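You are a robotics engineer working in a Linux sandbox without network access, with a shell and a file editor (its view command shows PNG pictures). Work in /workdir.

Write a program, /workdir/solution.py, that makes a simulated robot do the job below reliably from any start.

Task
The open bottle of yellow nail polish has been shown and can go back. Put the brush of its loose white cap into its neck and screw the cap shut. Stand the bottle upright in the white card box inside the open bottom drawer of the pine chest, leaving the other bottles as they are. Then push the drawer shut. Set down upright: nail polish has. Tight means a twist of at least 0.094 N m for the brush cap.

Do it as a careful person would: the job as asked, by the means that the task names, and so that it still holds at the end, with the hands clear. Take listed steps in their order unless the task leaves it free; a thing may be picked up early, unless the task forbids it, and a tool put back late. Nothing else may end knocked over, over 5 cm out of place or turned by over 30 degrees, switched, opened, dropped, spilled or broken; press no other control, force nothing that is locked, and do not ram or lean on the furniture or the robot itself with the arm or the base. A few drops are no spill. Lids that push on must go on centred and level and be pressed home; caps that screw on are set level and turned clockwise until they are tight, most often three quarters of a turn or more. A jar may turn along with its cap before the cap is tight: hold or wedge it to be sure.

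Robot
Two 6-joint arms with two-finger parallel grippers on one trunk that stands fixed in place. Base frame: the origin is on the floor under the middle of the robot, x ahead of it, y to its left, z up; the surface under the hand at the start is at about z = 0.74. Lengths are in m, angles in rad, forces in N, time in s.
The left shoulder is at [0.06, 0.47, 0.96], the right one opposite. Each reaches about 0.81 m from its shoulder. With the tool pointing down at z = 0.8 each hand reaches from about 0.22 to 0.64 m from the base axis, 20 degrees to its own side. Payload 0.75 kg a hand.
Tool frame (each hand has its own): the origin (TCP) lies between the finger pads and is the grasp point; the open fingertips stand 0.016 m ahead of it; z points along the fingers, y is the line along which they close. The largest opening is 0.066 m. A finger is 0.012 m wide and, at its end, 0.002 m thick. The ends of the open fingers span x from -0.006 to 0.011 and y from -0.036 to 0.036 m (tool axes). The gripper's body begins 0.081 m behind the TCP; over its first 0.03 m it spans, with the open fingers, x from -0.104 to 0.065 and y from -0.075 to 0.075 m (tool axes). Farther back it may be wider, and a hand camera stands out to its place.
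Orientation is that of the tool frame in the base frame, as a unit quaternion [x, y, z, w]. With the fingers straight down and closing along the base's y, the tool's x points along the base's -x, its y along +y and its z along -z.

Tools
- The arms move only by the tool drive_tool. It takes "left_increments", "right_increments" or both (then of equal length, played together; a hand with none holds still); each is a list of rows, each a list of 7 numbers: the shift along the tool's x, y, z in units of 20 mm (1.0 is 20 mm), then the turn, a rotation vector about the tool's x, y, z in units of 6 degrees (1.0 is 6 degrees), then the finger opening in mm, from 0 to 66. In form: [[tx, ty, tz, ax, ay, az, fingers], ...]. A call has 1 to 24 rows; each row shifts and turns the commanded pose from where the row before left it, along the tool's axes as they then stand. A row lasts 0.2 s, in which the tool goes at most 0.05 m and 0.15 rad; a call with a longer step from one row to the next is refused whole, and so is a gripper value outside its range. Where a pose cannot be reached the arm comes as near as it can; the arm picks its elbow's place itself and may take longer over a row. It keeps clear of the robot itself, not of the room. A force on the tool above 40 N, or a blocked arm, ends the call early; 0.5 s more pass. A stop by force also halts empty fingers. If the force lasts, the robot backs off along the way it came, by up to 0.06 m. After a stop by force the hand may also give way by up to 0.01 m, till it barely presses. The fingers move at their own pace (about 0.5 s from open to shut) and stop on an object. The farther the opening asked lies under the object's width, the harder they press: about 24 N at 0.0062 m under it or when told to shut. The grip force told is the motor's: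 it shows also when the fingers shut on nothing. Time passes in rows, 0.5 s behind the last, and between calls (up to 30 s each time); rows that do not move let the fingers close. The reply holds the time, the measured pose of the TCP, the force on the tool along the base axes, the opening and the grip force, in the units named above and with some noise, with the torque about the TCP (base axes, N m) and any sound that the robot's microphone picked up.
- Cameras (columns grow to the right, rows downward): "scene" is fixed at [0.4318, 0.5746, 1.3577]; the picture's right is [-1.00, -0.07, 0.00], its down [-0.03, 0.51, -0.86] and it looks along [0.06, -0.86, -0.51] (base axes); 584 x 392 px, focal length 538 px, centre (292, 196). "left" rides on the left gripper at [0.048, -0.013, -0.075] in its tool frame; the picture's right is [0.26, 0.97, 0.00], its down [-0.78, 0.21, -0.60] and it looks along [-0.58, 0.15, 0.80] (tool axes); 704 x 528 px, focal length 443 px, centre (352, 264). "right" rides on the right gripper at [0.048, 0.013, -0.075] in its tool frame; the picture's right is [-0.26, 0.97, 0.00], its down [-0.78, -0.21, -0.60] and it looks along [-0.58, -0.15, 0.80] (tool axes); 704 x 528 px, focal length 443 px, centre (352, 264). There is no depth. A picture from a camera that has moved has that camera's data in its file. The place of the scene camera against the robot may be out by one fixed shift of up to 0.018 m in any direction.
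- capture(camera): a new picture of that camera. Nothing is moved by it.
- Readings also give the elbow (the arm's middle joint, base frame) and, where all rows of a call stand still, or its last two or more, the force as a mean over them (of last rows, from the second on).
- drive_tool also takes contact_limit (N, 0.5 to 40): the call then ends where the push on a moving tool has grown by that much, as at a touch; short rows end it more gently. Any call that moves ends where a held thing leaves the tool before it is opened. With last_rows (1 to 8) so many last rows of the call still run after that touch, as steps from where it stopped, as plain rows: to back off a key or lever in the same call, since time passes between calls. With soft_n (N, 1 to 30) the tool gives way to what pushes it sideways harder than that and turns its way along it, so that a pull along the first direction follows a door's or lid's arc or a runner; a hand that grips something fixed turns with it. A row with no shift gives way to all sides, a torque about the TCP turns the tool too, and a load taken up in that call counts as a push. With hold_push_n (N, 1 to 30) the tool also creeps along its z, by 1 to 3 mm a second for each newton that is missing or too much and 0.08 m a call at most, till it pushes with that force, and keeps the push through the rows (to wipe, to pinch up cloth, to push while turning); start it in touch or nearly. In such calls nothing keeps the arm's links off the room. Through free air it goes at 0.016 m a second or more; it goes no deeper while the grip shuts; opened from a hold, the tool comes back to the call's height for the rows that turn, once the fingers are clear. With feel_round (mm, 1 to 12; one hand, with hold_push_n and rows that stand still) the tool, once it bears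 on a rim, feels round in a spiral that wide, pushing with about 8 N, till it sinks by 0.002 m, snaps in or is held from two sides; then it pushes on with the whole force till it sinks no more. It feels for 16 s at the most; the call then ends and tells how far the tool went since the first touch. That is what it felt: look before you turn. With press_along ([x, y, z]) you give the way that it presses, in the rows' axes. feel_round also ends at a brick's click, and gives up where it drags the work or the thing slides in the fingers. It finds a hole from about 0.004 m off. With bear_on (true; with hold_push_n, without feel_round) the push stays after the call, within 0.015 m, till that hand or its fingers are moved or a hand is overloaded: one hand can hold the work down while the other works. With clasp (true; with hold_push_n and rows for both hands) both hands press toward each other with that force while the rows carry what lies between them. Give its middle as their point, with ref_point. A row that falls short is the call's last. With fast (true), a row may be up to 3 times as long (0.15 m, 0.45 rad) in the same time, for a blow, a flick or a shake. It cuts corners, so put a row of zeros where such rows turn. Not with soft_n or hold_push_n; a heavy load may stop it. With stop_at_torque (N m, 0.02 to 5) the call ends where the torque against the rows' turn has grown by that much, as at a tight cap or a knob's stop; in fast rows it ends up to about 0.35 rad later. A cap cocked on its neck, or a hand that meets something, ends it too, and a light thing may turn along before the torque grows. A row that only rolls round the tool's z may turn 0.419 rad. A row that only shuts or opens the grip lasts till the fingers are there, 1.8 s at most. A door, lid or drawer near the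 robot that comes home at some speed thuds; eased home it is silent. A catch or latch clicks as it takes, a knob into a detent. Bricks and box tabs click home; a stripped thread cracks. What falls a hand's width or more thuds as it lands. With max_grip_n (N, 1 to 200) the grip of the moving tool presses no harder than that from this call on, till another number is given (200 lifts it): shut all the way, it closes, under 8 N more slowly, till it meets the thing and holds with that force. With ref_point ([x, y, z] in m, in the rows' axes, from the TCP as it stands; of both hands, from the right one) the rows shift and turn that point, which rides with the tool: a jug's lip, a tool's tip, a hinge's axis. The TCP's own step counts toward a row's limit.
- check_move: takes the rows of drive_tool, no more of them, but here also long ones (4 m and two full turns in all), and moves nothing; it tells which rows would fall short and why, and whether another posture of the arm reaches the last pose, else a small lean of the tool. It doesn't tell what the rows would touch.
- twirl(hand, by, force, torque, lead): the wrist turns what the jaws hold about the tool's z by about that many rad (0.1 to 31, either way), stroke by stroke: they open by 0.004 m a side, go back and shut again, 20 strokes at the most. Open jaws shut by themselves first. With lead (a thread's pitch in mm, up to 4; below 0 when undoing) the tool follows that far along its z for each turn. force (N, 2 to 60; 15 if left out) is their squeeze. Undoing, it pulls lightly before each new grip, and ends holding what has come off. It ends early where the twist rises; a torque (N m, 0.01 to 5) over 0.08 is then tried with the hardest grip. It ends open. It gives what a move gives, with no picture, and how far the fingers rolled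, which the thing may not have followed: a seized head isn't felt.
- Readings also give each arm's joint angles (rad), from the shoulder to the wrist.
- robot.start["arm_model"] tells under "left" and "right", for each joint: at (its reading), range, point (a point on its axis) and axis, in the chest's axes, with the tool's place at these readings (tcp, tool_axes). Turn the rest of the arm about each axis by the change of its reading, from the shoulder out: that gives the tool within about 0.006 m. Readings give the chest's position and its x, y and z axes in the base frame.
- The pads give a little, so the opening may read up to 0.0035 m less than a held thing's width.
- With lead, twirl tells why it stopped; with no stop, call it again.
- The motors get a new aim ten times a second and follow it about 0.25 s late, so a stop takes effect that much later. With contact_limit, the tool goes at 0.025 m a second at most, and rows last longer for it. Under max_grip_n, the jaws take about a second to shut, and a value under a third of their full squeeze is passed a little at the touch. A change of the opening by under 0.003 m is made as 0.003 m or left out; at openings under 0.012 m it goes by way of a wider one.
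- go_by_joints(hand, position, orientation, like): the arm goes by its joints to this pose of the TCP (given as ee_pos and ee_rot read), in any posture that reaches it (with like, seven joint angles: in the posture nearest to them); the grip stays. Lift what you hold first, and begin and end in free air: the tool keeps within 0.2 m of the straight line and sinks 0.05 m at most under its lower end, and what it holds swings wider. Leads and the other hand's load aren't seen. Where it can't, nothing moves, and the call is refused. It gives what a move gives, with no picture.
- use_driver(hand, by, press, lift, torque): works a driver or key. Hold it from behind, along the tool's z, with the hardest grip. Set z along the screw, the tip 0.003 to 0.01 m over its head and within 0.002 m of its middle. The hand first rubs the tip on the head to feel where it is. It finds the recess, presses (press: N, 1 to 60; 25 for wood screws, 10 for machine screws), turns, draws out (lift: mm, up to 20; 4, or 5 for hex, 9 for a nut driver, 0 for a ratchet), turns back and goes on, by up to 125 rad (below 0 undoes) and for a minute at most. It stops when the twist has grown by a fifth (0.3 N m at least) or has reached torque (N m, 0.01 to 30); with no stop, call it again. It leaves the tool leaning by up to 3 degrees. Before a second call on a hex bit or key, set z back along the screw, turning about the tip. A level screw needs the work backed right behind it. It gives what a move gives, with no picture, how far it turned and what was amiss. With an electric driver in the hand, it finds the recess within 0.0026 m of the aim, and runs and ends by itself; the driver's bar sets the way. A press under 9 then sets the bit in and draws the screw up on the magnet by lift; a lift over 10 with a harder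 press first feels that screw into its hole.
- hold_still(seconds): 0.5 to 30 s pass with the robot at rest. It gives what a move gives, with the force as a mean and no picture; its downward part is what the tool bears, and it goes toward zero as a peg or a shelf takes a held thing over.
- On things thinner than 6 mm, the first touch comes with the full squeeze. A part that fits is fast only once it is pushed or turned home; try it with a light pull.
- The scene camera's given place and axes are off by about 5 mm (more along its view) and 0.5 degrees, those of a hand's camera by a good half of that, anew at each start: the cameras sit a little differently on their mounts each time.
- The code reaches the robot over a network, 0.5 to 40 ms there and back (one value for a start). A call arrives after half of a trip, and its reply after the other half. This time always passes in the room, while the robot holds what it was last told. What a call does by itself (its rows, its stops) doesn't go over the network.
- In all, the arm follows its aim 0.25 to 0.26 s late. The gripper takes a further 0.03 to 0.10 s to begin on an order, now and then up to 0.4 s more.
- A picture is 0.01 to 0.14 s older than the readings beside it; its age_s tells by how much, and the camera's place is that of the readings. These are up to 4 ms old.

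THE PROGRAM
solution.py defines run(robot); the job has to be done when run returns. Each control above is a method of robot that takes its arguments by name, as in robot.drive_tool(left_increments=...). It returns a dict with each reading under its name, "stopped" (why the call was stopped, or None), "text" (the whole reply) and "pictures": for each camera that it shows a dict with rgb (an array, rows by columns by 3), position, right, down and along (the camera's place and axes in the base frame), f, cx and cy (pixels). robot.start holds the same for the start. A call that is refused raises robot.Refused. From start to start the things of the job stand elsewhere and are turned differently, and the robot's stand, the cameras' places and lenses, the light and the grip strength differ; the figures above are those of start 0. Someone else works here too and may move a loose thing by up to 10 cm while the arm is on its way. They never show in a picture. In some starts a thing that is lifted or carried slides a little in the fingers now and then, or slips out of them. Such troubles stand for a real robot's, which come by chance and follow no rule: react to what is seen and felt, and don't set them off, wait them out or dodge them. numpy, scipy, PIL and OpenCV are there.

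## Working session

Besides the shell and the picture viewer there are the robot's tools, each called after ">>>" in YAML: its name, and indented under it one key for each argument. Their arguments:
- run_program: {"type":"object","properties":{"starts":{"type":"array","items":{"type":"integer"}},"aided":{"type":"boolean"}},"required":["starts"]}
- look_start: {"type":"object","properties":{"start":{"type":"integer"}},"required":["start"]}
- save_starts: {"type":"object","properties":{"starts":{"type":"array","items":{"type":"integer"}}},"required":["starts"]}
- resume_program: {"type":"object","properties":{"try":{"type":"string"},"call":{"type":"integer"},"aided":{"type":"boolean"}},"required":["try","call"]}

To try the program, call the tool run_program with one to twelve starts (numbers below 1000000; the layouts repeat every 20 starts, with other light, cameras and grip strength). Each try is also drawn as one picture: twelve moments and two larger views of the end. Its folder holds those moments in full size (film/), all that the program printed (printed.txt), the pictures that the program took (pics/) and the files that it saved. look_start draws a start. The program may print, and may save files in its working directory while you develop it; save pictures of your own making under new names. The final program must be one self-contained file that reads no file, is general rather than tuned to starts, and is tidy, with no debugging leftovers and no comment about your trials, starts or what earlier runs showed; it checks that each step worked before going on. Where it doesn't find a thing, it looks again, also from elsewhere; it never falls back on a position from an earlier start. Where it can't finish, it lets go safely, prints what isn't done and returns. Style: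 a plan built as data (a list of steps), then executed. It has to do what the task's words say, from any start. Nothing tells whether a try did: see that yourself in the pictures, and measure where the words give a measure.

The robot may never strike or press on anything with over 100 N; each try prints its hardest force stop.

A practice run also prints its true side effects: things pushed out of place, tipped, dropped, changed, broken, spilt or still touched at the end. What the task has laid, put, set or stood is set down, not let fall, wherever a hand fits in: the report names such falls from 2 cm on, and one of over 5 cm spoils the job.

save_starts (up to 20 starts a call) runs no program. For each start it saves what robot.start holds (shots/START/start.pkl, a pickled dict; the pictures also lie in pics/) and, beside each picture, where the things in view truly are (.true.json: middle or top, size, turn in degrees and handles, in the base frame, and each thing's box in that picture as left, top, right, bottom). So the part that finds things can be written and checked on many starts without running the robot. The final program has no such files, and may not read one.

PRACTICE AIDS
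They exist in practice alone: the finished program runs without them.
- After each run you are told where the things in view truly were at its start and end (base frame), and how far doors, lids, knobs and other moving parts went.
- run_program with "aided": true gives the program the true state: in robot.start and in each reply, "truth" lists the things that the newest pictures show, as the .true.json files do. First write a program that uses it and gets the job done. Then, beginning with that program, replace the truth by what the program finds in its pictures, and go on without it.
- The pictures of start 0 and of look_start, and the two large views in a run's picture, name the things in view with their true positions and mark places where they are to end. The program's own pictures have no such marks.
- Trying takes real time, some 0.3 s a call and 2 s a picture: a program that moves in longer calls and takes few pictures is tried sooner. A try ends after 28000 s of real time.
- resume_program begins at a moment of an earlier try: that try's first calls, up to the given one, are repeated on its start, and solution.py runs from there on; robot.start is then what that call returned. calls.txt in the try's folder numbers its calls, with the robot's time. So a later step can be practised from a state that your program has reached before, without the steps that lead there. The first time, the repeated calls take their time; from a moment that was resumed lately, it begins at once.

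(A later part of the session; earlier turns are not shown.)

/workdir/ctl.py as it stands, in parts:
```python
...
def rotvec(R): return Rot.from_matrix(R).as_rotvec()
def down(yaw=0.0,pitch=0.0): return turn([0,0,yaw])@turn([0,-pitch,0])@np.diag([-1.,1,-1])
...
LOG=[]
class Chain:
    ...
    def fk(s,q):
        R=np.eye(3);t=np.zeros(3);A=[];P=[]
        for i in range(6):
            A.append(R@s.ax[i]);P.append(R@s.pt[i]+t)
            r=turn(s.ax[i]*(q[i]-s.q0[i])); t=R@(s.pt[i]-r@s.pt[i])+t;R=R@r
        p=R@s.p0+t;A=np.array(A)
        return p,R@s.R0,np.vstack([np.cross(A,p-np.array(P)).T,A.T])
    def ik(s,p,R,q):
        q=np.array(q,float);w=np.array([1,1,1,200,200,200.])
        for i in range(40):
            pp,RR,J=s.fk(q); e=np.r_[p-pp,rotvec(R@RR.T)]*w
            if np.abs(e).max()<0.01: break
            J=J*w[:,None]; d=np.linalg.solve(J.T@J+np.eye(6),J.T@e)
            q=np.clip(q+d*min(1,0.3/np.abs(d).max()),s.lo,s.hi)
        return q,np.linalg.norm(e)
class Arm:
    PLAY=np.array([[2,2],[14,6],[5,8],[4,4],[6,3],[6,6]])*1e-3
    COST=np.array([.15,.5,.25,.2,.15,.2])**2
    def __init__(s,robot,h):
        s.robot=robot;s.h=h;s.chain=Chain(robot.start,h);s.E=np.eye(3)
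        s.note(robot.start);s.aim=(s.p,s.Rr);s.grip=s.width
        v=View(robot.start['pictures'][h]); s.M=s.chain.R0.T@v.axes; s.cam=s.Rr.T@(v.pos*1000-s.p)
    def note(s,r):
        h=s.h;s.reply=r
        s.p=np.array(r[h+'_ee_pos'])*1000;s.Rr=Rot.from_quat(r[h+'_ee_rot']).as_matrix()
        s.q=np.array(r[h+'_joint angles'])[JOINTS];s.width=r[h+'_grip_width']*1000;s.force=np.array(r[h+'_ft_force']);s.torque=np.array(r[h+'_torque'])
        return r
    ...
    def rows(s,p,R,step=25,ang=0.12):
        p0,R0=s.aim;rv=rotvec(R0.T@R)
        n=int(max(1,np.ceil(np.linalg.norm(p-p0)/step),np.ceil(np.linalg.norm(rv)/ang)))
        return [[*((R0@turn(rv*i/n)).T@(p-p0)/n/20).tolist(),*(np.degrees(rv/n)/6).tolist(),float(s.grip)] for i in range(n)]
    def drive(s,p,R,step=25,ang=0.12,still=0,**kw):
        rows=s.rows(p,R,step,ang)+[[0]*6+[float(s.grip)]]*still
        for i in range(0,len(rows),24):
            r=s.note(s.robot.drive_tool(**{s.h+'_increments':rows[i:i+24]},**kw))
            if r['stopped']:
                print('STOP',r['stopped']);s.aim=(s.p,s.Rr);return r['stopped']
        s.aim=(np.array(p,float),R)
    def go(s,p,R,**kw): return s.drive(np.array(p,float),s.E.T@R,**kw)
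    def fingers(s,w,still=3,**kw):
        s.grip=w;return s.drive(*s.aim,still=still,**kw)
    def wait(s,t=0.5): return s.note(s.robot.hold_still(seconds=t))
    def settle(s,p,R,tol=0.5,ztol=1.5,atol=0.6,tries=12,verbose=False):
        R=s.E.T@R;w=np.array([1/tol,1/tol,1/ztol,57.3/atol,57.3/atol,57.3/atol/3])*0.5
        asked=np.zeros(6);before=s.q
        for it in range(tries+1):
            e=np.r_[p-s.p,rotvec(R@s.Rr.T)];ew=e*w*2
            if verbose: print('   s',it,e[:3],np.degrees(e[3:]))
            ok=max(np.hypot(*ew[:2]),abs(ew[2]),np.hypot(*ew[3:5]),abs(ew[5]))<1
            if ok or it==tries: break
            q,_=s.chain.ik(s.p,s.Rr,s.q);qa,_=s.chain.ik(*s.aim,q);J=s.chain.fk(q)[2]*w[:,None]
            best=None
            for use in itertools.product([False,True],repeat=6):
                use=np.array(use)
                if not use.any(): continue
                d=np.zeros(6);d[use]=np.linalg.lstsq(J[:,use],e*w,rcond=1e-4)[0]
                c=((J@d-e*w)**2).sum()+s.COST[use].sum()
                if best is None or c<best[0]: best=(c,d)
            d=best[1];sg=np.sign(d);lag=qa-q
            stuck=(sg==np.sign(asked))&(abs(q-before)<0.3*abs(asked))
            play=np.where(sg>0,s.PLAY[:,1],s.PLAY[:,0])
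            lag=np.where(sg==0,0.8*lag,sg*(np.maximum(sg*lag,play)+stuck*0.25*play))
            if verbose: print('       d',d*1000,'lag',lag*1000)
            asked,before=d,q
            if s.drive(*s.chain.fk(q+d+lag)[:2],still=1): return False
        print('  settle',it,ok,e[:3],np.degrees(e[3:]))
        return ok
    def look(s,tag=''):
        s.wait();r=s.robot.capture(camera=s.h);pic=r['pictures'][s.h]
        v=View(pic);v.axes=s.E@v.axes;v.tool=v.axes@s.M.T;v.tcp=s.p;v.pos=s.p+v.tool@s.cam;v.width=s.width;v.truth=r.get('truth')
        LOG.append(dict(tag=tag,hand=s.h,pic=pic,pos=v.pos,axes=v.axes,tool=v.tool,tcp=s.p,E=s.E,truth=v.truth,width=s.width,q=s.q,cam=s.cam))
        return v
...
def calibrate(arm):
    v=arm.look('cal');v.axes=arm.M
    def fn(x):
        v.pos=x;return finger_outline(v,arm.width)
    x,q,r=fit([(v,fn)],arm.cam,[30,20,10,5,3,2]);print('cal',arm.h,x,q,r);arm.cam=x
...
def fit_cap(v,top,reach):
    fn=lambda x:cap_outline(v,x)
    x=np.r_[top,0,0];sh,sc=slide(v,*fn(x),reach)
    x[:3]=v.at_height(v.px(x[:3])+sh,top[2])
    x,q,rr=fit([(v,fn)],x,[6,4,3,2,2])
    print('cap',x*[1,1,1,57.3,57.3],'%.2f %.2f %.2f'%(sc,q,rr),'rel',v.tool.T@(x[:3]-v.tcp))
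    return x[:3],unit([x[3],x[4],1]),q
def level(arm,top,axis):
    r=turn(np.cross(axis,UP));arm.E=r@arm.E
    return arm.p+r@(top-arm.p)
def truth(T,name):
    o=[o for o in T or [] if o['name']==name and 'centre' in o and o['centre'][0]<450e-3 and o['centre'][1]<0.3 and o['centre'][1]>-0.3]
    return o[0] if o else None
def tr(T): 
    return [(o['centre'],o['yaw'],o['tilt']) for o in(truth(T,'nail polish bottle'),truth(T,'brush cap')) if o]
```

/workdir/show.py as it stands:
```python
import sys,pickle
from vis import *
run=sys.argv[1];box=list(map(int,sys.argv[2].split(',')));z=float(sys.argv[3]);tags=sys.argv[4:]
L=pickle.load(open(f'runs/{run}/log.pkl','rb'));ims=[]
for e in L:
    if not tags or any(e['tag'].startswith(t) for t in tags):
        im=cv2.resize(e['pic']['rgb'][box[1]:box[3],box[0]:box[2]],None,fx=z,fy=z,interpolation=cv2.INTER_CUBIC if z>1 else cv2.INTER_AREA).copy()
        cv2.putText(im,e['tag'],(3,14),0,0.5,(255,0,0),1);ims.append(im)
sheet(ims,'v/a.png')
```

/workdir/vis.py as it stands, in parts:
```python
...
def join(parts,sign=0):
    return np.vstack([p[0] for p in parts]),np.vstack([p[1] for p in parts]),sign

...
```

```bash
cd /workdir; cat > a3.py <<'E'
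from kin import *
import glob
D=pickle.load(open(sorted(glob.glob('runs/*/D.pkl'))[-1],'rb'));q0=D[0][5]
for tag,t,p,qr,q,qa,F,T in D: print('%-7s'%tag,t,(p-[320,-50,860]).round(1),((q-q0)*1000).round(1),F,T)
E
python3 a3.py
```

```text
a       6.7 [3.9 1.4 6.4] [ -2.6  -3.5 -16.7  -6.9  11.5   1.9] [2.7 3.7 6.4] [-0.37  0.15  0.06]
a       11.2 [3.6 0.9 4.7] [ -2.9  -1.4 -14.4  -6.2   9.9   1.4] [0.7 1.7 5.3] [-0.32  0.09  0.02]
a       15.7 [3.2 0.5 3.5] [ -2.9   0.2 -12.9  -5.5   9.6   1.2] [-0.3 -1.6  4.2] [-0.24  0.09  0.03]
a       20.2 [3.2 0.3 2.8] [ -2.7   1.7 -13.   -6.6   9.9   1.8] [-1.3 -2.   3.4] [-0.2   0.06  0.03]
a       24.7 [2.8 0.2 2.4] [ -2.1   1.2 -10.8  -6.6   8.1   2.4] [-1.5 -3.1  2.5] [-0.14  0.02 -0.04]
a       29.2 [2.6 0.4 1.6] [ -1.1   3.6 -12.2  -7.8   8.8   3.8] [-0.7 -4.   2.7] [-0.1   0.06 -0.01]
a       33.8 [2.5 0.3 1.1] [ -1.1   3.8 -10.8  -7.8   7.2   3.9] [-1.3 -2.1  1.5] [-0.09 -0.02  0.  ]
a       38.3 [2.5 0.4 0.7] [ -1.6   5.3 -12.1  -5.9   8.    2.6] [-1.6 -2.   1.2] [-0.03  0.04 -0.01]
a       42.8 [2.5 0.4 0.3] [ -1.2   7.  -13.6  -7.1   9.6   3.5] [-1.3 -2.7  0.9] [-0.05  0.01 -0.01]
j0 2    43.5 [2.5 0.4 0.2] [ -1.2   7.1 -13.5  -7.1   9.3   3.5] [-0.8 -1.   1.9] [-0.22  0.11  0.01]
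j0 2    46.0 [2.1 0.3 0.1] [ -0.6   6.3 -11.6  -7.1   8.3   4. ] [-0.5 -1.9  0.8] [0.02 0.   0.04]
j0 2    48.5 [ 2.   0.3 -0.1] [ -0.5   6.4 -11.1  -7.1   7.7   2.2] [-0.3 -1.1  1.3] [-0.09  0.06  0.  ]
j0 2    51.0 [ 1.9  0.3 -0.3] [ -0.3   6.5 -10.5  -7.1   7.    2.4] [ 0.1 -1.5  1.9] [-0.07 -0.02  0.02]
j0 -2   51.7 [ 1.9  0.3 -0.4] [ -0.3   6.6 -10.4  -7.1   6.8   2.4] [-1.2 -0.8  1.7] [-0.12  0.07 -0.03]
j0 -2   54.2 [ 2.3  0.1 -0.7] [ -1.2   7.2 -10.3  -7.1   6.1   3.5] [-1.6 -1.1  1.9] [-0.08  0.07 -0.04]
j0 -2   56.8 [ 2.5 -0.1 -0.9] [-1.8  7.2 -9.7 -7.1  5.4  3. ] [-2.1 -2.6  0.3] [-0.08  0.05 -0.01]
j0 -2   59.3 [ 2.6 -0.1 -1. ] [ -2.6   8.2 -11.1  -5.3   6.9   1.4] [-0.8 -1.4  1.3] [-0.09  0.04  0.  ]
j0 5    60.0 [ 1.1  0.7 -1.1] [  1.2   9.1 -12.3  -6.4   9.    1.7] [-3.4 -6.2  0.9] [ 0.12 -0.17  0.01]
j0 5    62.5 [ 0.9  1.  -1.1] [  1.5   8.5 -11.2  -5.3   6.8  -0.5] [-2.9 -6.  -1. ] [ 0.09 -0.14  0.  ]
j0 5    65.0 [ 0.8  1.2 -1.1] [  1.9   8.9 -11.9  -5.3   7.1  -0.1] [-1.6 -3.9 -0.5] [ 0.08 -0.15 -0.02]
j0 5    67.5 [ 0.6  1.4 -0.9] [  2.4   8.8 -12.5  -5.3   7.7  -1.6] [-0.8 -0.7  0.8] [-0.01 -0.03 -0.01]
j0 0    68.2 [ 0.5  1.3 -1. ] [  2.5   8.5 -11.6  -5.2   7.1   0.5] [0.2 2.2 0.8] [-0.08 -0.05  0.05]
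j0 0    70.7 [ 0.5  1.1 -1.2] [  2.3   8.2 -10.4  -5.2   6.2   2.3] [0.2 0.7 0.8] [-0.07 -0.05  0.05]
j0 0    73.2 [ 0.5  0.9 -1.4] [ 2.1  7.9 -9.1 -5.3  5.2  2.1] [0.3 0.6 0.1] [-0.06 -0.05  0.04]
j0 0    75.7 [ 0.6  0.7 -1.6] [ 1.7  7.8 -8.2 -5.3  4.4  1.7] [ 0.5 -0.6  0.9] [-0.05 -0.07  0.04]
j2 5    76.5 [ 0.   0.  -3.3] [ 1.7  9.  -4.1 -4.6  1.9  1.5] [4.1 7.3 2. ] [-0.26  0.06  0.02]
j2 5    79.1 [ 0.  -0.3 -3.7] [ 1.8  9.8 -4.2 -5.7  2.8  2. ] [0.7 3.  1. ] [-0.03 -0.05  0.02]
j2 5    81.6 [ 0.1 -1.  -3.9] [ 0.2  9.  -2.  -3.9  2.5 -0.3] [1.5 2.4 0.3] [-0.02 -0.04  0.  ]
j2 5    84.1 [ 0.1 -1.1 -4.1] [ 0.1  9.  -1.2 -3.9  1.8 -0.4] [1.  1.7 0.6] [-0.02 -0.03 -0.01]
j2 -5   84.8 [ 0.7  0.1 -3.1] [ 0.2  9.1 -5.  -3.4  1.  -0.5] [ -7.9 -12.9  -3.2] [ 0.24 -0.08 -0.03]
j2 -5   87.3 [ 1.1  0.6 -2.4] [ 0.7  9.5 -8.3 -5.3  2.9  0.7] [-5.8 -9.6 -1.5] [ 0.22 -0.03 -0.01]
j2 -5   89.8 [ 1.4  1.  -2. ] [  0.6  10.6 -11.7  -5.3   5.2   0.6] [-5.  -7.9 -1.4] [ 0.13 -0.06  0.01]
j2 -5   92.3 [ 1.4  1.2 -1.8] [ 1.1  9.1 -9.7 -6.   1.9  1.4] [-3.5 -5.3 -0.7] [ 0.13 -0.05 -0.02]
j2 12   93.1 [ 0.1 -1.7 -4.7] [ 0.3 10.4 -1.5 -6.2  4.1 -1.3] [2.7 4.4 1.6] [ 0.01  0.11 -0.04]
j2 12   95.6 [ 0.1 -1.9 -4.7] [ 0.5 11.  -2.5 -7.3  6.2 -0.7] [-3.7 -4.4 -0.2] [ 0.37 -0.1   0.02]
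j2 12   98.2 [ 0.  -1.9 -4.7] [ 0.7 10.8 -2.2 -7.3  6.1 -0.5] [-1.7 -4.   0. ] [ 0.32 -0.1   0.01]
j2 12   100.7 [ 0.  -1.9 -4.8] [ 0.7 10.9 -2.1 -7.3  5.8 -0.5] [-1.7 -3.1  0.6] [ 0.28 -0.07 -0.06]
j2 0    101.4 [-0.2 -2.2 -4.7] [ 0.5 11.4 -3.3 -6.6  9.3 -1. ] [-3.6 -6.5 -1.3] [-0.22  0.16  0.  ]
j2 0    103.9 [ 0.  -1.6 -4.2] [ 1.  10.9 -4.3 -7.3  8.  -0.2] [-3.9 -6.  -1.2] [-0.16  0.14 -0.01]
j2 0    106.4 [ 0.  -1.3 -3.9] [ 1.6  9.5 -2.9 -8.   5.3  0.7] [-3.  -5.1  0.1] [-0.11  0.12  0.02]
j2 0    108.9 [ 0.1 -1.  -3.7] [ 1.7 10.3 -4.9 -8.   6.6 -1.2] [-2.  -4.1 -0.6] [-0.09  0.1   0.  ]
j4 4    109.6 [ 0.4 -0.5 -3.5] [ 2.  10.1 -5.4 -8.7  4.4  1.4] [5.9 9.3 2. ] [-0.35  0.27 -0.01]
j4 4    112.1 [ 0.3 -0.7 -3.8] [ 2.   9.8 -3.7 -8.7  3.1  1.3] [3.8 7.3 1.7] [-0.28  0.2   0.01]
j4 4    114.6 [ 0.1 -0.9 -4. ] [ 2.1  9.2 -1.9 -8.7  1.9  1.5] [3.6 5.9 0.9] [-0.26  0.21  0.03]
j4 4    117.1 [ 0.1 -0.8 -4.4] [ 2.2 10.  -1.9 -8.7  1.1  1.6] [3.4 4.2 0.2] [-0.19  0.17 -0.01]
j4 -4   117.8 [ 0.1 -0.8 -4.4] [ 2.2 10.  -1.9 -8.7  1.1  1.6] [-3.3 -4.6 -0.3] [-0.15  0.13  0.03]
j4 -4   120.3 [ 0.3 -0.5 -4.1] [ 2.2 10.8 -4.4 -8.7  2.8  1.6] [-2.3 -4.8 -0.6] [-0.05  0.04  0.01]
j4 -4   122.9 [ 0.4 -0.2 -3.9] [ 1.9 10.4 -4.4 -7.5  1.5  0.8] [-3.6 -6.  -0.3] [ 0.02  0.01 -0.02]
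j4 -4   125.4 [ 0.6  0.  -3.7] [ 2.5 10.3 -5.  -9.4  1.1  2.1] [-3.1 -4.1  0. ] [ 0.05 -0.03 -0.01]
j4 8    126.1 [ 0.6  0.  -3.7] [ 2.5 10.3 -5.  -9.4  1.1  4.1] [ 0.3  0.3 -0.5] [ 0.15 -0.21  0.06]
j4 8    128.6 [ 0.6 -0.2 -3.8] [ 1.6 10.6 -5.2 -7.5  2.   2.5] [ 0.1 -0.7  0.6] [ 0.11 -0.15  0.06]
j4 8    131.1 [ 0.7 -0.4 -3.9] [ 1.2 10.3 -4.4 -7.5  1.5  2.1] [-0.8  0.7 -0.4] [ 0.13 -0.17  0.04]
j4 8    133.6 [ 0.7 -0.6 -4. ] [ 1.4 11.  -5.2 -8.7  3.4  2.7] [0.  0.3 0.9] [ 0.07 -0.13  0.01]
j4 0    134.3 [ 0.5 -1.2 -3.8] [ 0.8 10.5 -5.1 -8.   6.4  1.9] [ -6.9 -11.6  -1.8] [ 0.27 -0.29  0.05]
j4 0    136.8 [ 0.6 -0.8 -3.4] [ 0.7 10.2 -5.8 -6.8  5.9  1.3] [-5.3 -7.6 -1.6] [ 0.28 -0.25 -0.01]
j4 0    139.3 [ 0.9 -0.4 -3.2] [ 0.6 11.5 -9.  -6.8  7.7  1.2] [-3.2 -5.7 -1.3] [ 0.26 -0.21 -0.02]
j4 0    141.8 [ 1.  -0.2 -3. ] [  0.6  12.  -10.5  -6.8   8.8   1.2] [-3.1 -5.5 -1.3] [ 0.22 -0.19  0.04]
```

```bash
cd /workdir; python3 - <<'E'
s=open('ctl.py').read()
a=s.index('    def settle(');b=s.index('    def look(')
new='''    def joints(s): return s.chain.ik(s.p,s.Rr,s.q)[0]
    def go(s,p,R,**kw):
        q0=s.joints()
        stop=s.drive(np.array(p,float),s.E.T@R,**{'still':2,**kw})
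        if not stop:
            q=s.joints();lag=s.chain.ik(*s.aim,q)[0]-q
            for i in np.flatnonzero(abs(q-q0)>0.012):
                k=int(q[i]>q0[i]);s.edge[i]+=0.5*np.clip(lag[i]-s.edge[i,k],-s.PLAY[i],s.PLAY[i])
        return stop
    def settle(s,p,R,tol=0.5,ztol=1.5,atol=0.7,tries=14,verbose=False):
        R=s.E.T@R;w=np.array([1/tol,1/tol,1/ztol,57.3/atol,57.3/atol,57.3/atol/3])*0.5
        for it in range(tries+1):
            e=np.r_[p-s.p,rotvec(R@s.Rr.T)];ew=e*w*2
            if verbose: print('   s',it,e[:3],np.degrees(e[3:]))
            ok=max(np.hypot(*ew[:2]),abs(ew[2]),np.hypot(*ew[3:5]),abs(ew[5]))<1
            if (ok and it) or it==tries: break
            q=s.joints();J=s.chain.fk(q)[2]*w[:,None]
            best=(((e*w)**2).sum() if ok else 1e9,np.zeros(6))
            for use in list(itertools.product([False,True],repeat=6))[1:]:
                use=np.array(use)
                d=np.zeros(6);d[use]=np.linalg.lstsq(J[:,use],e*w,rcond=1e-4)[0]
                c=((J@d-e*w)**2).sum()+s.COST[use].sum()
                if c<best[0] and not ok: best=(c,d)
            d=best[1];sg=np.sign(d);side=(d>0).astype(int);idx=np.arange(6)
            mid=s.edge.mean(1);kick=np.where(sg==0,mid,s.edge[idx,side])
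            start=s.aim;rows=[]
            for lag,hold in((kick,2),(mid,0)):
                to=s.chain.fk(q+d+lag)[:2];rows+=s.rows(*to)+[[0]*6+[float(s.grip)]]*hold;s.aim=to
            r=s.note(s.robot.drive_tool(**{s.h+'_increments':rows}))
            if r['stopped']: print('STOP',r['stopped']);s.aim=(s.p,s.Rr);return False
            moved=s.joints()-q;short=d-moved
            stuck=sg*moved<0.3*abs(d)
            s.edge[idx,side]+=(sg!=0)*np.where(stuck,sg*(0.2*s.PLAY+np.minimum(abs(d),0.4*s.PLAY)),0.6*np.clip(short,-s.PLAY,s.PLAY))
            if verbose: print('       d',d*1000,'moved',moved*1000)
        print('  settle',it,ok,e[:3],np.degrees(e[3:]),(s.edge.ravel()*1000).round().astype(int))
        return ok
'''
s=s[:a]+new+s[b:]
s=s.replace("    def go(s,p,R,**kw): return s.drive(np.array(p,float),s.E.T@R,**kw)\n","")
s=s.replace("PLAY=np.array([[2,2],[14,6],[5,8],[4,4],[6,3],[6,6]])*1e-3","PLAY=np.array([2.2,12,6.5,4.5,4,6])*1e-3")
s=s.replace("s.grip=s.width\n","s.grip=s.width\n        s.edge=np.array([0,-8,2,0,-2,0])[:,None]*1e-3+s.PLAY[:,None]*[-1,1]\n")
open('ctl.py','w').write(s)
E
cat > e5.py <<'E'
def run(robot):
    L=Arm(robot,'left');R=Arm(robot,'right')
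    L.go([280,300,980],down(0.6))
    rng=np.random.default_rng(0);D=down(0)
    for c in([320,-20,880.],[250,-130,860.]):
        R.go(np.add(c,[0,0,40]),D);R.go(c,D,step=10);R.settle(np.array(c),D,verbose=True)
        for k in range(4):
            c=c+rng.normal(size=3)*[1.5,1.5,0]-[0,0,4];R.settle(c,D,verbose=k==0)
        p=R.p;R.wait(3);print('drift',R.p-p)
E
cat vis.py ctl.py e5.py > solution.py
```

```text
(no output)
```

>>> run_program:
  starts: [3]
  aided: true

```text
start 3: the program crashed; ended at 0 s after 1 calls; force stops 0; side effects: none; picture: runs/008_start3/film.png
truly, at the start (base frame, m): nail polish bottle middle [0.323, -0.094, 0.765], turned 21.0 degrees; bottom drawer middle [0.593, -0.248, 0.831], slid to 0.253 (shut 0.0, open 0.27); brush cap middle [0.28, 0.0, 0.769], turned -90.0 degrees; swatch plate middle [0.4, 0.04, 0.745], turned -90.0 degrees; buffing block middle [0.48, 0.04, 0.752], turned -86.0 degrees; brush cap middle [0.495, -0.271, 0.84], turned -94.0 degrees; brush cap middle [0.566, -0.122, 0.843], turned -70.0 degrees; brush cap middle [0.551, -0.153, 0.843], turned -105.0 degrees; brush cap middle [0.495, -0.362, 0.836], turned -60.0 degrees; brush cap middle [0.542, -0.266, 0.843], turned -98.0 degrees; nail polish bottle middle [0.566, -0.122, 0.824], turned -70.0 degrees; brush cap middle [0.545, -0.211, 0.843], turned -80.0 degrees; brush cap middle [0.555, -0.239, 0.843], turned -90.0 degrees; brush cap middle [0.539, -0.294, 0.833], turned -50.0 degrees; card box middle [0.485, -0.202, 0.818], turned -93.0 degrees; brush cap middle [0.531, -0.319, 0.833], turned -120.0 degrees
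truly, at the end (base frame, m): nail polish bottle middle [0.323, -0.094, 0.765], turned 21.0 degrees; bottom drawer middle [0.593, -0.248, 0.831], slid to 0.253 (shut 0.0, open 0.27); brush cap middle [0.28, 0.0, 0.769], turned -90.0 degrees; swatch plate middle [0.4, 0.04, 0.745], turned -90.0 degrees; buffing block middle [0.48, 0.04, 0.752], turned -86.0 degrees; brush cap middle [0.495, -0.271, 0.84], turned -94.0 degrees; brush cap middle [0.566, -0.122, 0.843], turned -70.0 degrees; brush cap middle [0.551, -0.153, 0.843], turned -105.0 degrees; brush cap middle [0.495, -0.362, 0.836], turned -60.0 degrees; brush cap middle [0.542, -0.266, 0.843], turned -98.0 degrees; nail polish bottle middle [0.566, -0.122, 0.824], turned -70.0 degrees; brush cap middle [0.545, -0.211, 0.843], turned -80.0 degrees; brush cap middle [0.555, -0.239, 0.843], turned -90.0 degrees; brush cap middle [0.539, -0.294, 0.833], turned -50.0 degrees; card box middle [0.485, -0.202, 0.818], turned -93.0 degrees; brush cap middle [0.531, -0.319, 0.833], turned -120.0 degrees
truly, parts that move: bottom drawer slides from 0 (shut) to 270 (open) mm: 253 at the start, 253 to 253 on the way, 253 at the end
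Traceback (most recent call last):
  File "solution.py", line 244, in run
    L.go([280,300,980],down(0.6))
    ~~~~^^^^^^^^^^^^^^^^^^^^^^^^^
  File "solution.py", line 171, in go
    stop=s.drive(np.array(p,float),s.E.T@R,**{'still':2,**kw})
  File "solution.py", line 161, in drive
    r=s.note(s.robot.drive_tool(**{s.h+'_increments':rows[i:i+24]},**kw))
             ~~~~~~~~~~~~~~~~~~^^^^^^^^^^^^^^^^^^^^^^^^^^^^^^^^^^^^^^^^^
Refused: 66.10000000000001 is not a number from 0 to 66
```

```bash
cd /workdir; head -c 5000 $(ls -d runs/* | tail -1)/printed.txt
```

```text
Traceback (most recent call last):
  File "solution.py", line 244, in run
    L.go([280,300,980],down(0.6))
    ~~~~^^^^^^^^^^^^^^^^^^^^^^^^^
  File "solution.py", line 171, in go
    stop=s.drive(np.array(p,float),s.E.T@R,**{'still':2,**kw})
  File "solution.py", line 161, in drive
    r=s.note(s.robot.drive_tool(**{s.h+'_increments':rows[i:i+24]},**kw))
             ~~~~~~~~~~~~~~~~~~^^^^^^^^^^^^^^^^^^^^^^^^^^^^^^^^^^^^^^^^^
Refused: 66.10000000000001 is not a number from 0 to 66
```

```bash
cd /workdir; sed -i 's/s.grip=s.width$/s.grip=min(s.width,66)/' ctl.py; cat vis.py ctl.py e5.py > solution.py
```

```text
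(no output)
```

>>> run_program:
  starts: [3]
  aided: true

```text
start 3: the program ran to its end; ended at 85 s after 56 calls; force stops 0; side effects: none; picture: runs/009_start3/film.png
truly, at the start (base frame, m): nail polish bottle middle [0.323, -0.094, 0.765], turned 21.0 degrees; bottom drawer middle [0.593, -0.248, 0.831], slid to 0.253 (shut 0.0, open 0.27); brush cap middle [0.28, 0.0, 0.769], turned -90.0 degrees; swatch plate middle [0.4, 0.04, 0.745], turned -90.0 degrees; buffing block middle [0.48, 0.04, 0.752], turned -86.0 degrees; brush cap middle [0.495, -0.271, 0.84], turned -94.0 degrees; brush cap middle [0.566, -0.122, 0.843], turned -70.0 degrees; brush cap middle [0.551, -0.153, 0.843], turned -105.0 degrees; brush cap middle [0.495, -0.362, 0.836], turned -60.0 degrees; brush cap middle [0.542, -0.266, 0.843], turned -98.0 degrees; nail polish bottle middle [0.566, -0.122, 0.824], turned -70.0 degrees; brush cap middle [0.545, -0.211, 0.843], turned -80.0 degrees; brush cap middle [0.555, -0.239, 0.843], turned -90.0 degrees; brush cap middle [0.539, -0.294, 0.833], turned -50.0 degrees; card box middle [0.485, -0.202, 0.818], turned -93.0 degrees; brush cap middle [0.531, -0.319, 0.833], turned -120.0 degrees
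truly, at the end (base frame, m): nail polish bottle middle [0.323, -0.094, 0.765], turned 21.0 degrees; bottom drawer middle [0.593, -0.248, 0.831], slid to 0.253 (shut 0.0, open 0.27); brush cap middle [0.28, 0.0, 0.769], turned -90.0 degrees; swatch plate middle [0.4, 0.04, 0.745], turned -90.0 degrees; brush cap middle [0.44, 0.365, 0.779], turned -90.0 degrees; brush cap middle [0.41, 0.42, 0.779], turned -90.0 degrees; settled polish bottle middle [0.44, 0.365, 0.765], turned -90.0 degrees; settled polish bottle middle [0.41, 0.42, 0.765], turned -90.0 degrees; buffing block middle [0.48, 0.04, 0.752], turned -86.0 degrees; nail dryer middle [0.522, 0.24, 0.802], turned -90.0 degrees; dryer fan middle [0.564, 0.24, 0.812], turned to 0.0 degrees (shut 0.0, open 360.0); face cloth middle [0.252, 0.538, 0.743], its own corners [[0.13, 0.64, 0.744], [0.148, 0.424, 0.743], [0.367, 0.44, 0.743], [0.35, 0.657, 0.743]], 100% lying open; mix key middle [0.523, 0.436, 0.78], slid to -0.0 (shut 0.0, open 0.002); brush cap middle [0.616, -0.126, 0.843], turned -78.0 degrees; nail dryer switch middle [0.555, 0.19, 0.758], turned to -11.0 degrees (shut -11.0, open 11.0); mixer cup middle [0.582, 0.46, 0.796], turned to 0.0 degrees (shut 0.0, open 360.0)
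truly, parts that move: bottom drawer slides from 0 (shut) to 270 (open) mm: 253 at the start, 253 to 253 on the way, 253 at the end; dryer fan turns from 0 (shut) to 360 (open) degrees: 0 at the start, 0 to 0 on the way, 0 at the end; mix key slides from 0 (shut) to 2 (open) mm: -0 at the start, -0 to -0 on the way, -0 at the end; nail dryer switch turns from -11 (shut) to 11 (open) degrees: -11 at the start, -11 to -11 on the way, -11 at the end; mixer cup turns from 0 (shut) to 360 (open) degrees: 0 at the start, 0 to 0 on the way, 0 at the end
  s 2 [-0.2  2.1  1.1] [0.46 0.   0.11]
       d [ 3.1   0.   -4.68  0.    0.    0.  ] moved [ 0.11  0.91 -4.7   0.25 -0.68 -2.03]
   s 3 [-1.   0.5  0.3] [0.23 0.11 0.  ]
       d [2.86 0.   0.   0.   0.   0.  ] moved [ 2.27 -0.72  1.14 -2.12 -1.39 -0.52]
   s 4 [-0.5  0.3  0.3] [ 0.23  0.23 -0.23]
       d [0.   0.   0.   3.67 0.   0.  ] moved [-2.42 -0.12  0.18  6.61 -1.6  -6.17]
   s 5 [-0.5  0.   0.3] [ 0.    0.   -0.23]
       d [1.11 0.   0.   0.   1.17 0.  ] moved [-0.22  0.13 -0.21 -0.    0.08 -8.22]
   s 6 [-0.6  0.   0.3] [ 0.    0.   -0.69]
       d [1.33 0.   0.   0.   1.41 0.  ] moved [ 4.28  0.25 -0.38 -7.82  3.38  0.71]
   s 7 [0.  0.3 0.3] [ 0.34  0.23 -1.15]
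  settle 7 True [0.  0.3 0.3] [ 0.34  0.23 -1.15] [ -4   3 -18   8  -8   2  -5  10  -2   6 -12   0]
   s 0 [-3.49 -0.03 -3.7 ] [ 0.34  0.23 -1.15]
       d [  4.45   0.    14.78   7.79 -18.76  20.09] moved [  4.88  -1.53  13.81   7.1  -22.73  16.85]
   s 1 [-0.59 -1.13 -0.9 ] [-0.34  0.23 -0.23]
       d [0.   0.   3.46 0.   0.   0.  ] moved [-0.49  1.53  2.89 -6.91  1.62  1.54]
   s 2 [-0.99  0.87  0.4 ] [ 0.11  0.34 -0.34]
       d [ 0.    0.    0.    7.9  -1.36  0.  ] moved [-0.85 -1.42  1.42  8.85 -0.6  -6.  ]
   s 3 [0.11 0.57 0.2 ] [-0.11  0.   -0.34]
       d [ 0.45  0.    0.    0.   -2.6   0.  ] moved [ 0.67 -0.58  0.52 -4.31 -1.88  1.19]
   s 4 [-0.39  0.57  0.1 ] [-0.11  0.23 -0.46]
       d [ 0.    0.    0.    3.79 -1.37  0.  ] moved [-1.04  0.88 -0.14  3.6  -5.98 -1.14]
   s 5 [-0.79 -0.53  0.4 ] [-0.46  0.23 -0.34]
       d [1.11 0.   0.   0.   4.41 0.  ] moved [ 2.31 -0.12  0.18 -7.92  3.25  0.94]
   s 6 [-0.79  0.27  0.4 ] [-0.11  0.46 -0.69]
       d [0.   0.   0.   5.21 0.88 0.  ] moved [-0.23  0.13 -0.2   0.    0.07 -0.23]
   s 7 [-0.89  0.27  0.4 ] [-0.11  0.46 -0.69]
       d [0.   0.   0.   5.73 1.11 0.  ] moved [-0.41  0.47 -1.58  1.94  6.55  2.44]
   s 8 [-0.39  0.87  0.2 ] [ 0.11  0.23 -0.46]
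       d [ 0.    0.    0.    4.71 -2.78  0.  ] moved [-0.85 -1.03  1.64  5.73 -4.88 -2.19]
   s 9 [-0.09  0.17  0.2 ] [-0.23  0.11 -0.34]
  settle 9 True [-0.09  0.17  0.2 ] [-0.23  0.11 -0.34] [ -4   2 -18   8  -8   3  -5  15   3   6 -12   2]
  settle 2 True [-0.29 -0.24 -1.  ] [-0.57 -0.11  0.  ] [ -4   3 -18   8  -8   5  -5  12   2   5 -12   2]
  settle 6 True [-0.27 -0.18 -0.7 ] [-0.34  0.    0.  ] [ -3   3 -18  11  -8   3  -2  13   3  10 -12   2]
  settle 2 True [0.48 0.02 0.  ] [ 0.34  0.   -0.11] [ -2   2 -18  10  -8   3  -2  13  -1  10 -12   2]
drift [0.2 0.4 0.4]
```

```bash
cd /workdir; head -c 3500 $(ls -d runs/* | tail -1)/printed.txt
```

```text
   s 0 [-1.  -1.4 -7.3] [-0.23  0.46  0.  ]
       d [  0.31   0.    24.6    0.   -24.92   0.  ] moved [  0.96  -0.36  26.59  -7.53 -25.74   1.17]
   s 1 [-0.7  1.   0.2] [ 0.    0.8  -0.11]
       d [-2.38  0.    0.   12.21 -2.27  0.  ] moved [ 0.05  1.66 -3.03  6.46  2.62  0.25]
   s 2 [0.3 0.2 0.2] [-0.11  0.46  0.  ]
  settle 2 True [0.3 0.2 0.2] [-0.11  0.46  0.  ] [ -5   1 -18   6  -1  11  -5   7  -8   2  -9   3]
   s 0 [ 0.49  0.   -3.8 ] [-0.11  0.46  0.  ]
       d [-2.96  7.39  0.    5.81 -4.11  0.  ] moved [-3.97  4.46  5.85  1.8  -9.32  1.57]
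   s 1 [-0.91  1.    0.2 ] [-0.11  0.34  0.34]
       d [ 2.49  0.    0.    0.   -1.77  0.  ] moved [-0.34  1.04  0.23 -3.89  1.2  -1.23]
   s 2 [-1.51  1.8   0.8 ] [0.11 0.46 0.23]
       d [ 0.    0.   -2.73 11.41  0.    0.  ] moved [ 0.34 -0.49  0.53  6.75 -3.23 -1.59]
   s 3 [-0.51  0.6   0.7 ] [-0.23  0.23  0.23]
       d [ 1.44  0.   -2.85  0.    2.97  0.  ] moved [ 2.82  1.99 -3.59 -2.09  5.06 -0.59]
   s 4 [0.49 0.2  0.7 ] [0.   0.23 0.  ]
       d [-0.62  0.   -1.51  0.    0.    0.  ] moved [-1.12  0.52  0.8   0.   -1.32  0.88]
   s 5 [-0.01  0.5   1.2 ] [0.   0.23 0.11]
       d [ 0.51  0.   -4.34  0.    4.14  0.  ] moved [ 1.32 -2.04 -4.99 -2.58  3.31  2.03]
   s 6 [-0.31 -0.4  -1.3 ] [-0.11  0.46  0.11]
       d [ 0.    0.    4.15  0.   -3.18  0.  ] moved [ -0.42   0.42  16.61   0.75 -14.31  -0.56]
   s 7 [0.59 1.3  3.7 ] [0.   0.34 0.11]
       d [  0.     0.   -13.22   0.    12.11   0.  ] moved [  0.2    0.05 -11.24   0.02  11.18   0.14]
   s 8 [0.19 0.4  0.5 ] [0.   0.34 0.11]
  settle 8 True [0.19 0.4  0.5 ] [0.   0.34 0.11] [ -4   1 -18   7  -8   7  -5  12  -6   2  -9   3]
  settle 3 True [-0.45 -0.1  -1.  ] [-0.34  0.23  0.46] [ -3   1 -18   7  -4   6  -5  12  -3   0  -9   3]
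  settle 4 True [-0.4   0.22  0.5 ] [-0.23  0.23  0.46] [ -3   2 -18   9 -11   6  -5  13  -2   3  -9   3]
  settle 6 True [ 0.3   0.38 -0.1 ] [0.23 0.11 0.  ] [ -3   2 -18   9  -9   3  -5  13  -2   5  -9   3]
drift [0.1 0.3 0.2]
   s 0 [-2.4 -2.  -5.9] [-0.57  0.69  0.11]
       d [ 0.   11.65  4.96  6.76  0.    0.  ] moved [-2.76 12.29  1.94  8.91  1.32 -3.76]
   s 1 [-1.  -0.3 -0.6] [ 0.   -0.11  0.34]
       d [1.86 0.   2.02 0.   0.   0.  ] moved [ 1.67 -0.29  7.37 -6.85 -1.07  1.56]
   s 2 [-0.2  2.1  1.1] [0.46 0.   0.11]
       d [ 3.1   0.   -4.68  0.    0.    0.  ] moved [ 0.11  0.91 -4.7   0.25 -0.68 -2.03]
   s 3 [-1.   0.5  0.3] [0.23 0.11 0.  ]
       d [2.86 0.   0.   0.   0.   0.  ] moved [ 2.27 -0.72  1.14 -2.12 -1.39 -0.52]
   s 4 [-0.5  0.3  0.3] [ 0.23  0.23 -0.23]
       d [0.   0.   0.   3.67 0.   0.  ] moved [-2.42 -0.12  0.18  6.61 -1.6  -6.17]
   s 5 [-0.5  0.   0.3] [ 0.    0.   -0.23]
       d [1.11 0.   0.   0.   1.17 0.  ] moved [-0.22  0.13 -0.21 -0.    0.08 -8.22]
   s 6 [-0.6  0.   0.3] [ 0.    0.   -0.69]
       d [1.33 0.   0.   0.   1.41 0.  ] moved [ 4.28  0.25 -0.38 -7.82  3.38  0.71]
   s 7 [0.  0.3 0.3] [ 0.34  0.23 -1.15]
  settle 7 True [0.  0.3 0.3] [ 0.34  0.23 -1.15] [ -4   3 -18   8  -8   2  -5  10  -2   6 -12   0]
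   s 0 [-3.49 -0.03 -3.7 ] [ 0.34  0.23 -1.15]
       d [  4.45   0.    14.78   7.79 -18.76  20.09] moved [  4.88  -1.53  13.81   7.1  -22.73  16.85]
   s 1 [-0.59 -1.13 -0.9 ] [-0.34  0.23 -0.23]
       d [0.   0.   3.46 0.   0.   0.  ] moved [-0.49  1.53  2.89 -6.91  1.62  1.54]
   s 2 [-0.99  0.87  0.4 ] [ 0.11  0.34 -0.34]
       d [ 0.    0.    0.    7.9  -1.36  0.  ] moved [-0.85 -1.42  1.42  8.85 -0.6  -6.  ]
   s 3 [0.11 0.57 0.2 ] [-0
```

```bash
cd /workdir; cat >> ctl.py <<'E'
def brief(r,h='right'):
    return ' | '.join(l for l in r['text'].split('\n') if not l.startswith(('left','right','chest')))+f" p{np.array(r[h+'_ee_pos'])*1000} F{r[h+'_ft_force']} T{r[h+'_torque']} w{r[h+'_grip_width']} g{r[h+'_grasp_force']} q6 {r[h+'_joint angles'][6]} {tr(r.get('truth'))}"
def pick_cap(R,c,D,depth=10):
    top=c
    R.go(top+[0,0,70]+D[:,0]*15,D)
    top,ax,q=fit_cap(R.look('c0'),top,40);top=level(R,top,ax)
    for h in(25,-depth):
        R.go(top+[0,0,h],D,step=8);R.settle(top+[0,0,h],D,tol=1 if h>0 else 0.5)
        top,ax,q=fit_cap(R.look(f'c{h}'),top,10);top=level(R,top,ax)
    print('E',np.degrees(rotvec(R.E)))
    R.grip=28
    R.settle(top+[0,0,-depth],D)
    R.fingers(0,still=6,max_grip_n=15);v=R.look('cshut');print(R.width,R.reply['right_grasp_force'],tr(v.truth));fit_cap(v,top,10)
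    return top
E
cat > e6.py <<'E'
def run(robot):
    L=Arm(robot,'left');R=Arm(robot,'right');T=robot.start['truth']
    b=np.array(truth(T,'nail polish bottle')['centre'])*1000;c=np.array(truth(T,'brush cap')['centre'])*1000+[0,0,29]
    try:
        L.go([280,300,980],down(0.6))
        R.go([300,-150,1000],down(0));calibrate(R)
        D=down(0);top=pick_cap(R,c,D)
        off=top-c;g=R.p.copy()
        R.go(g+[0,0,85],D,step=10)
        t=np.r_[b[:2]+off[:2],g[2]+70]
        for k,dz in enumerate((0,-8,-7,-8,-10,-10)):
            t[2]+=dz;R.go(t,D,step=10);R.settle(t,D);v=R.look(f'b{k}');print(tr(v.truth))
            t[:2]+=b[:2]-np.array(truth(v.truth,'brush cap')['centre'][:2])*1000
        print('push')
        for k in range(3):
            r=R.note(robot.drive_tool(right_increments=[[0,0,0,0,0,0,0]]*8,hold_push_n=5));print(brief(r))
        R.look('seated')
    finally:
        pickle.dump(LOG,open('log.pkl','wb'))
E
cat vis.py ctl.py e6.py > solution.py
```

```text
(no output)
```

>>> run_program:
  starts: [8]
  aided: true

```text
start 8: the program ran to its end; ended at 105 s after 84 calls; force stops 1, the hardest at 41 N; side effects: polish lemon/cap is still touched; drawer low is still touched; picture: runs/010_start8/film.png
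truly, at the start (base frame, m): nail polish bottle middle [0.378, -0.119, 0.765], turned -52.0 degrees; white card box top [0.535, -0.202, 0.802], turned -93.0 degrees; bottom drawer middle [0.643, -0.248, 0.831], slid to 0.253 (shut 0.0, open 0.27); brush cap middle [0.33, 0.0, 0.769], turned -90.0 degrees; swatch plate middle [0.45, 0.04, 0.745], turned -90.0 degrees; brush cap middle [0.517, -0.279, 0.84], turned -94.0 degrees; brush cap middle [0.552, -0.125, 0.84], turned -94.0 degrees; brush cap middle [0.545, -0.271, 0.84], turned -94.0 degrees; nail polish bottle middle [0.517, -0.279, 0.827], turned -94.0 degrees; nail polish bottle middle [0.552, -0.125, 0.827], turned -94.0 degrees; buffing block middle [0.53, 0.04, 0.752], turned -86.0 degrees; brush cap middle [0.545, -0.362, 0.836], turned -60.0 degrees; nail polish bottle middle [0.545, -0.271, 0.827], turned -94.0 degrees; card box middle [0.535, -0.202, 0.818], turned -93.0 degrees; brush cap middle [0.616, -0.122, 0.843], turned -70.0 degrees; brush cap middle [0.592, -0.266, 0.843], turned -98.0 degrees
truly, at the end (base frame, m): nail polish bottle middle [0.385, -0.111, 0.767], turned -47.0 degrees; white card box top [0.536, -0.202, 0.802], turned -93.0 degrees; bottom drawer middle [0.644, -0.248, 0.831], slid to 0.2526 (shut 0.0, open 0.27); brush cap middle [0.387, -0.11, 0.8], turned -93.0 degrees; nail polish bottle middle [0.552, -0.125, 0.827], turned -94.0 degrees; brush cap middle [0.552, -0.125, 0.84], turned -94.0 degrees; card box middle [0.536, -0.202, 0.818], turned -93.0 degrees; swatch plate middle [0.45, 0.04, 0.745], turned -90.0 degrees; nail polish bottle middle [0.518, -0.279, 0.827], turned -94.0 degrees; brush cap middle [0.518, -0.279, 0.84], turned -94.0 degrees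; nail polish bottle middle [0.602, -0.153, 0.824], turned -105.0 degrees; buffing block middle [0.53, 0.04, 0.752], turned -86.0 degrees; brush cap middle [0.602, -0.153, 0.843], turned -105.0 degrees; nail polish bottle middle [0.545, -0.271, 0.827], turned -94.0 degrees; brush cap middle [0.545, -0.271, 0.84], turned -94.0 degrees; nail polish bottle middle [0.596, -0.211, 0.824], turned -80.0 degrees
truly, parts that move: bottom drawer slides from 0 (shut) to 270 (open) mm: 253 at the start, 252.6 to 253 on the way, 252.6 at the end
.37  -3.76 799.2   -0.93   1.84] 0.91 0.90 0.11 rel [-15.09  -3.11  68.72]
  settle 1 True [-0.75 -0.54 -1.21] [-0.24  0.33 -0.01] [ -3   2 -21   3  -3  14  -2   7  -7   2 -11   1]
cap [331.57  -2.21 798.14  -0.23   0.11] 0.84 0.81 0.27 rel [ 0.57 -1.22 26.85]
  settle 5 True [-0.24  0.24 -0.66] [ 0.   -0.03 -0.68] [ -3   5 -21   3  -3  19  -2   8  -9   1 -11   1]
cap [331.81  -2.8  797.24   0.11  -0.32] 0.89 0.84 0.34 rel [-0.02 -0.29 -8.54]
E [ 1.63  1.05 -0.  ]
  settle 1 True [-0.21 -0.35 -1.46] [ 0.32  0.09 -0.68] [ -3   5 -21   3  -3  19  -2   8  -9   1 -11   1]
16.8 14.8 [([0.378, -0.119, 0.765], -52.0, 0), ([0.33, 0.0, 0.769], -90.0, 0)]
cap [332.19  -2.16 797.04   0.41   0.42] 0.90 0.83 0.27 rel [-0.13  0.29 -8.44]
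  settle 2 True [ 0.09 -0.45  0.6 ] [ 0.32 -0.13  0.01] [ -4   4 -35  -7  -5  17  -2   8  -8   4  -8   4]
[([0.378, -0.119, 0.765], -52.0, 0), ([0.379, -0.119, 0.838], -91.0, 0)]
  settle 2 True [-0.11  0.15 -0.7 ] [-0.14  0.21 -0.11] [ -4   2 -35  -7  -4  13  -2   8  -4   4  -8   4]
[([0.378, -0.119, 0.765], -52.0, 0), ([0.378, -0.119, 0.831], -91.0, 1)]
  settle 10 True [-0.41  0.25 -0.4 ] [-0.6   0.32 -0.24] [ -3   3 -35  -7  -2  10  -2   8  -5   6  -8   4]
[([0.378, -0.119, 0.765], -52.0, 0), ([0.378, -0.119, 0.821], -92.0, 1)]
  settle 6 True [ 0.09  0.25 -0.7 ] [-0.25  0.2  -0.69] [ -4   4 -30  -2  -2  13  -2   8  -8   6  -8   4]
[([0.378, -0.119, 0.765], -52.0, 0), ([0.378, -0.119, 0.814], -91.0, 1)]
  settle 7 True [-0.41 -0.05 -0.3 ] [-0.25  0.31 -0.8 ] [ -4   3 -27   1  -2  21  -2   8 -10   6  -8   4]
[([0.378, -0.119, 0.765], -52.0, 0), ([0.378, -0.119, 0.803], -91.0, 1)]
STOP stopped in row 4 (right hand): the force on the tool passed its limit at 41 N (the readings are from after the stop); the commanded pose is now the measured one
[([0.38, -0.115, 0.765], -48.0, 0), ([0.382, -0.115, 0.802], -93.0, 1)]
push
clock: 99.6 | stops so far: 1, the hardest at 41 N p[ 387.3 -113.5  822.6] F[-2.4, 1.2, 11.7] T[-0.31, -1.03, -0.24] w0.0168 g14.8 q6 0.89 [([0.384, -0.111, 0.767], -47.0, 12), ([0.387, -0.11, 0.8], -93.0, 3)]
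clock: 101.7 | stops so far: 1, the hardest at 41 N p[ 387.4 -113.6  822.6] F[-5.3, -4.3, 9.5] T[0.1, -1.16, -0.2] w0.0168 g14.9 q6 0.89 [([0.384, -0.111, 0.767], -47.0, 12), ([0.387, -0.11, 0.8], -93.0, 3)]
clock: 103.8 | stops so far: 1, the hardest at 41 N p[ 387.4 -113.5  822.6] F[-5.8, -3.4, 9.6] T[0.1, -1.17, -0.25] w0.0168 g15.0 q6 0.89 [([0.384, -0.111, 0.767], -47.0, 12), ([0.387, -0.11, 0.8], -93.0, 3)]
```

```bash
cd /workdir; r=$(ls runs | tail -1); head -c 1000 runs/$r/printed.txt; tail -3 runs/$r/calls.txt; python3 show.py $r 250,20,450,320 1.6 cshut b seated
```

```text
cal right [ 47.55  13.97 -70.06] 1.0 0.22638614577826988
cap [332.37  -3.76 799.2   -0.93   1.84] 0.91 0.90 0.11 rel [-15.09  -3.11  68.72]
  settle 1 True [-0.75 -0.54 -1.21] [-0.24  0.33 -0.01] [ -3   2 -21   3  -3  14  -2   7  -7   2 -11   1]
cap [331.57  -2.21 798.14  -0.23   0.11] 0.84 0.81 0.27 rel [ 0.57 -1.22 26.85]
  settle 5 True [-0.24  0.24 -0.66] [ 0.   -0.03 -0.68] [ -3   5 -21   3  -3  19  -2   8  -9   1 -11   1]
cap [331.81  -2.8  797.24   0.11  -0.32] 0.89 0.84 0.34 rel [-0.02 -0.29 -8.54]
E [ 1.63  1.05 -0.  ]
  settle 1 True [-0.21 -0.35 -1.46] [ 0.32  0.09 -0.68] [ -3   5 -21   3  -3  19  -2   8  -9   1 -11   1]
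16.8 14.8 [([0.378, -0.119, 0.765], -52.0, 0), ([0.33, 0.0, 0.769], -90.0, 0)]
cap [332.19  -2.16 797.04   0.41   0.42] 0.90 0.83 0.27 rel [-0.13  0.29 -8.44]
  settle 2 True [ 0.09 -0.45  0.6 ] [ 0.32 -0.13  0.01] [ -4   4 -35  -7  -5  17  -2   8  -8   4  -8   4]
[([0.378, -0.119, 0.765], -52.0, 0), ([0.379, -0.119, 0.838], -91.0, 0)]
  settle 2 True [-0.1182 103.8 s drive_tool
83 104.8 s hold_still
84 104.8 s capture
```

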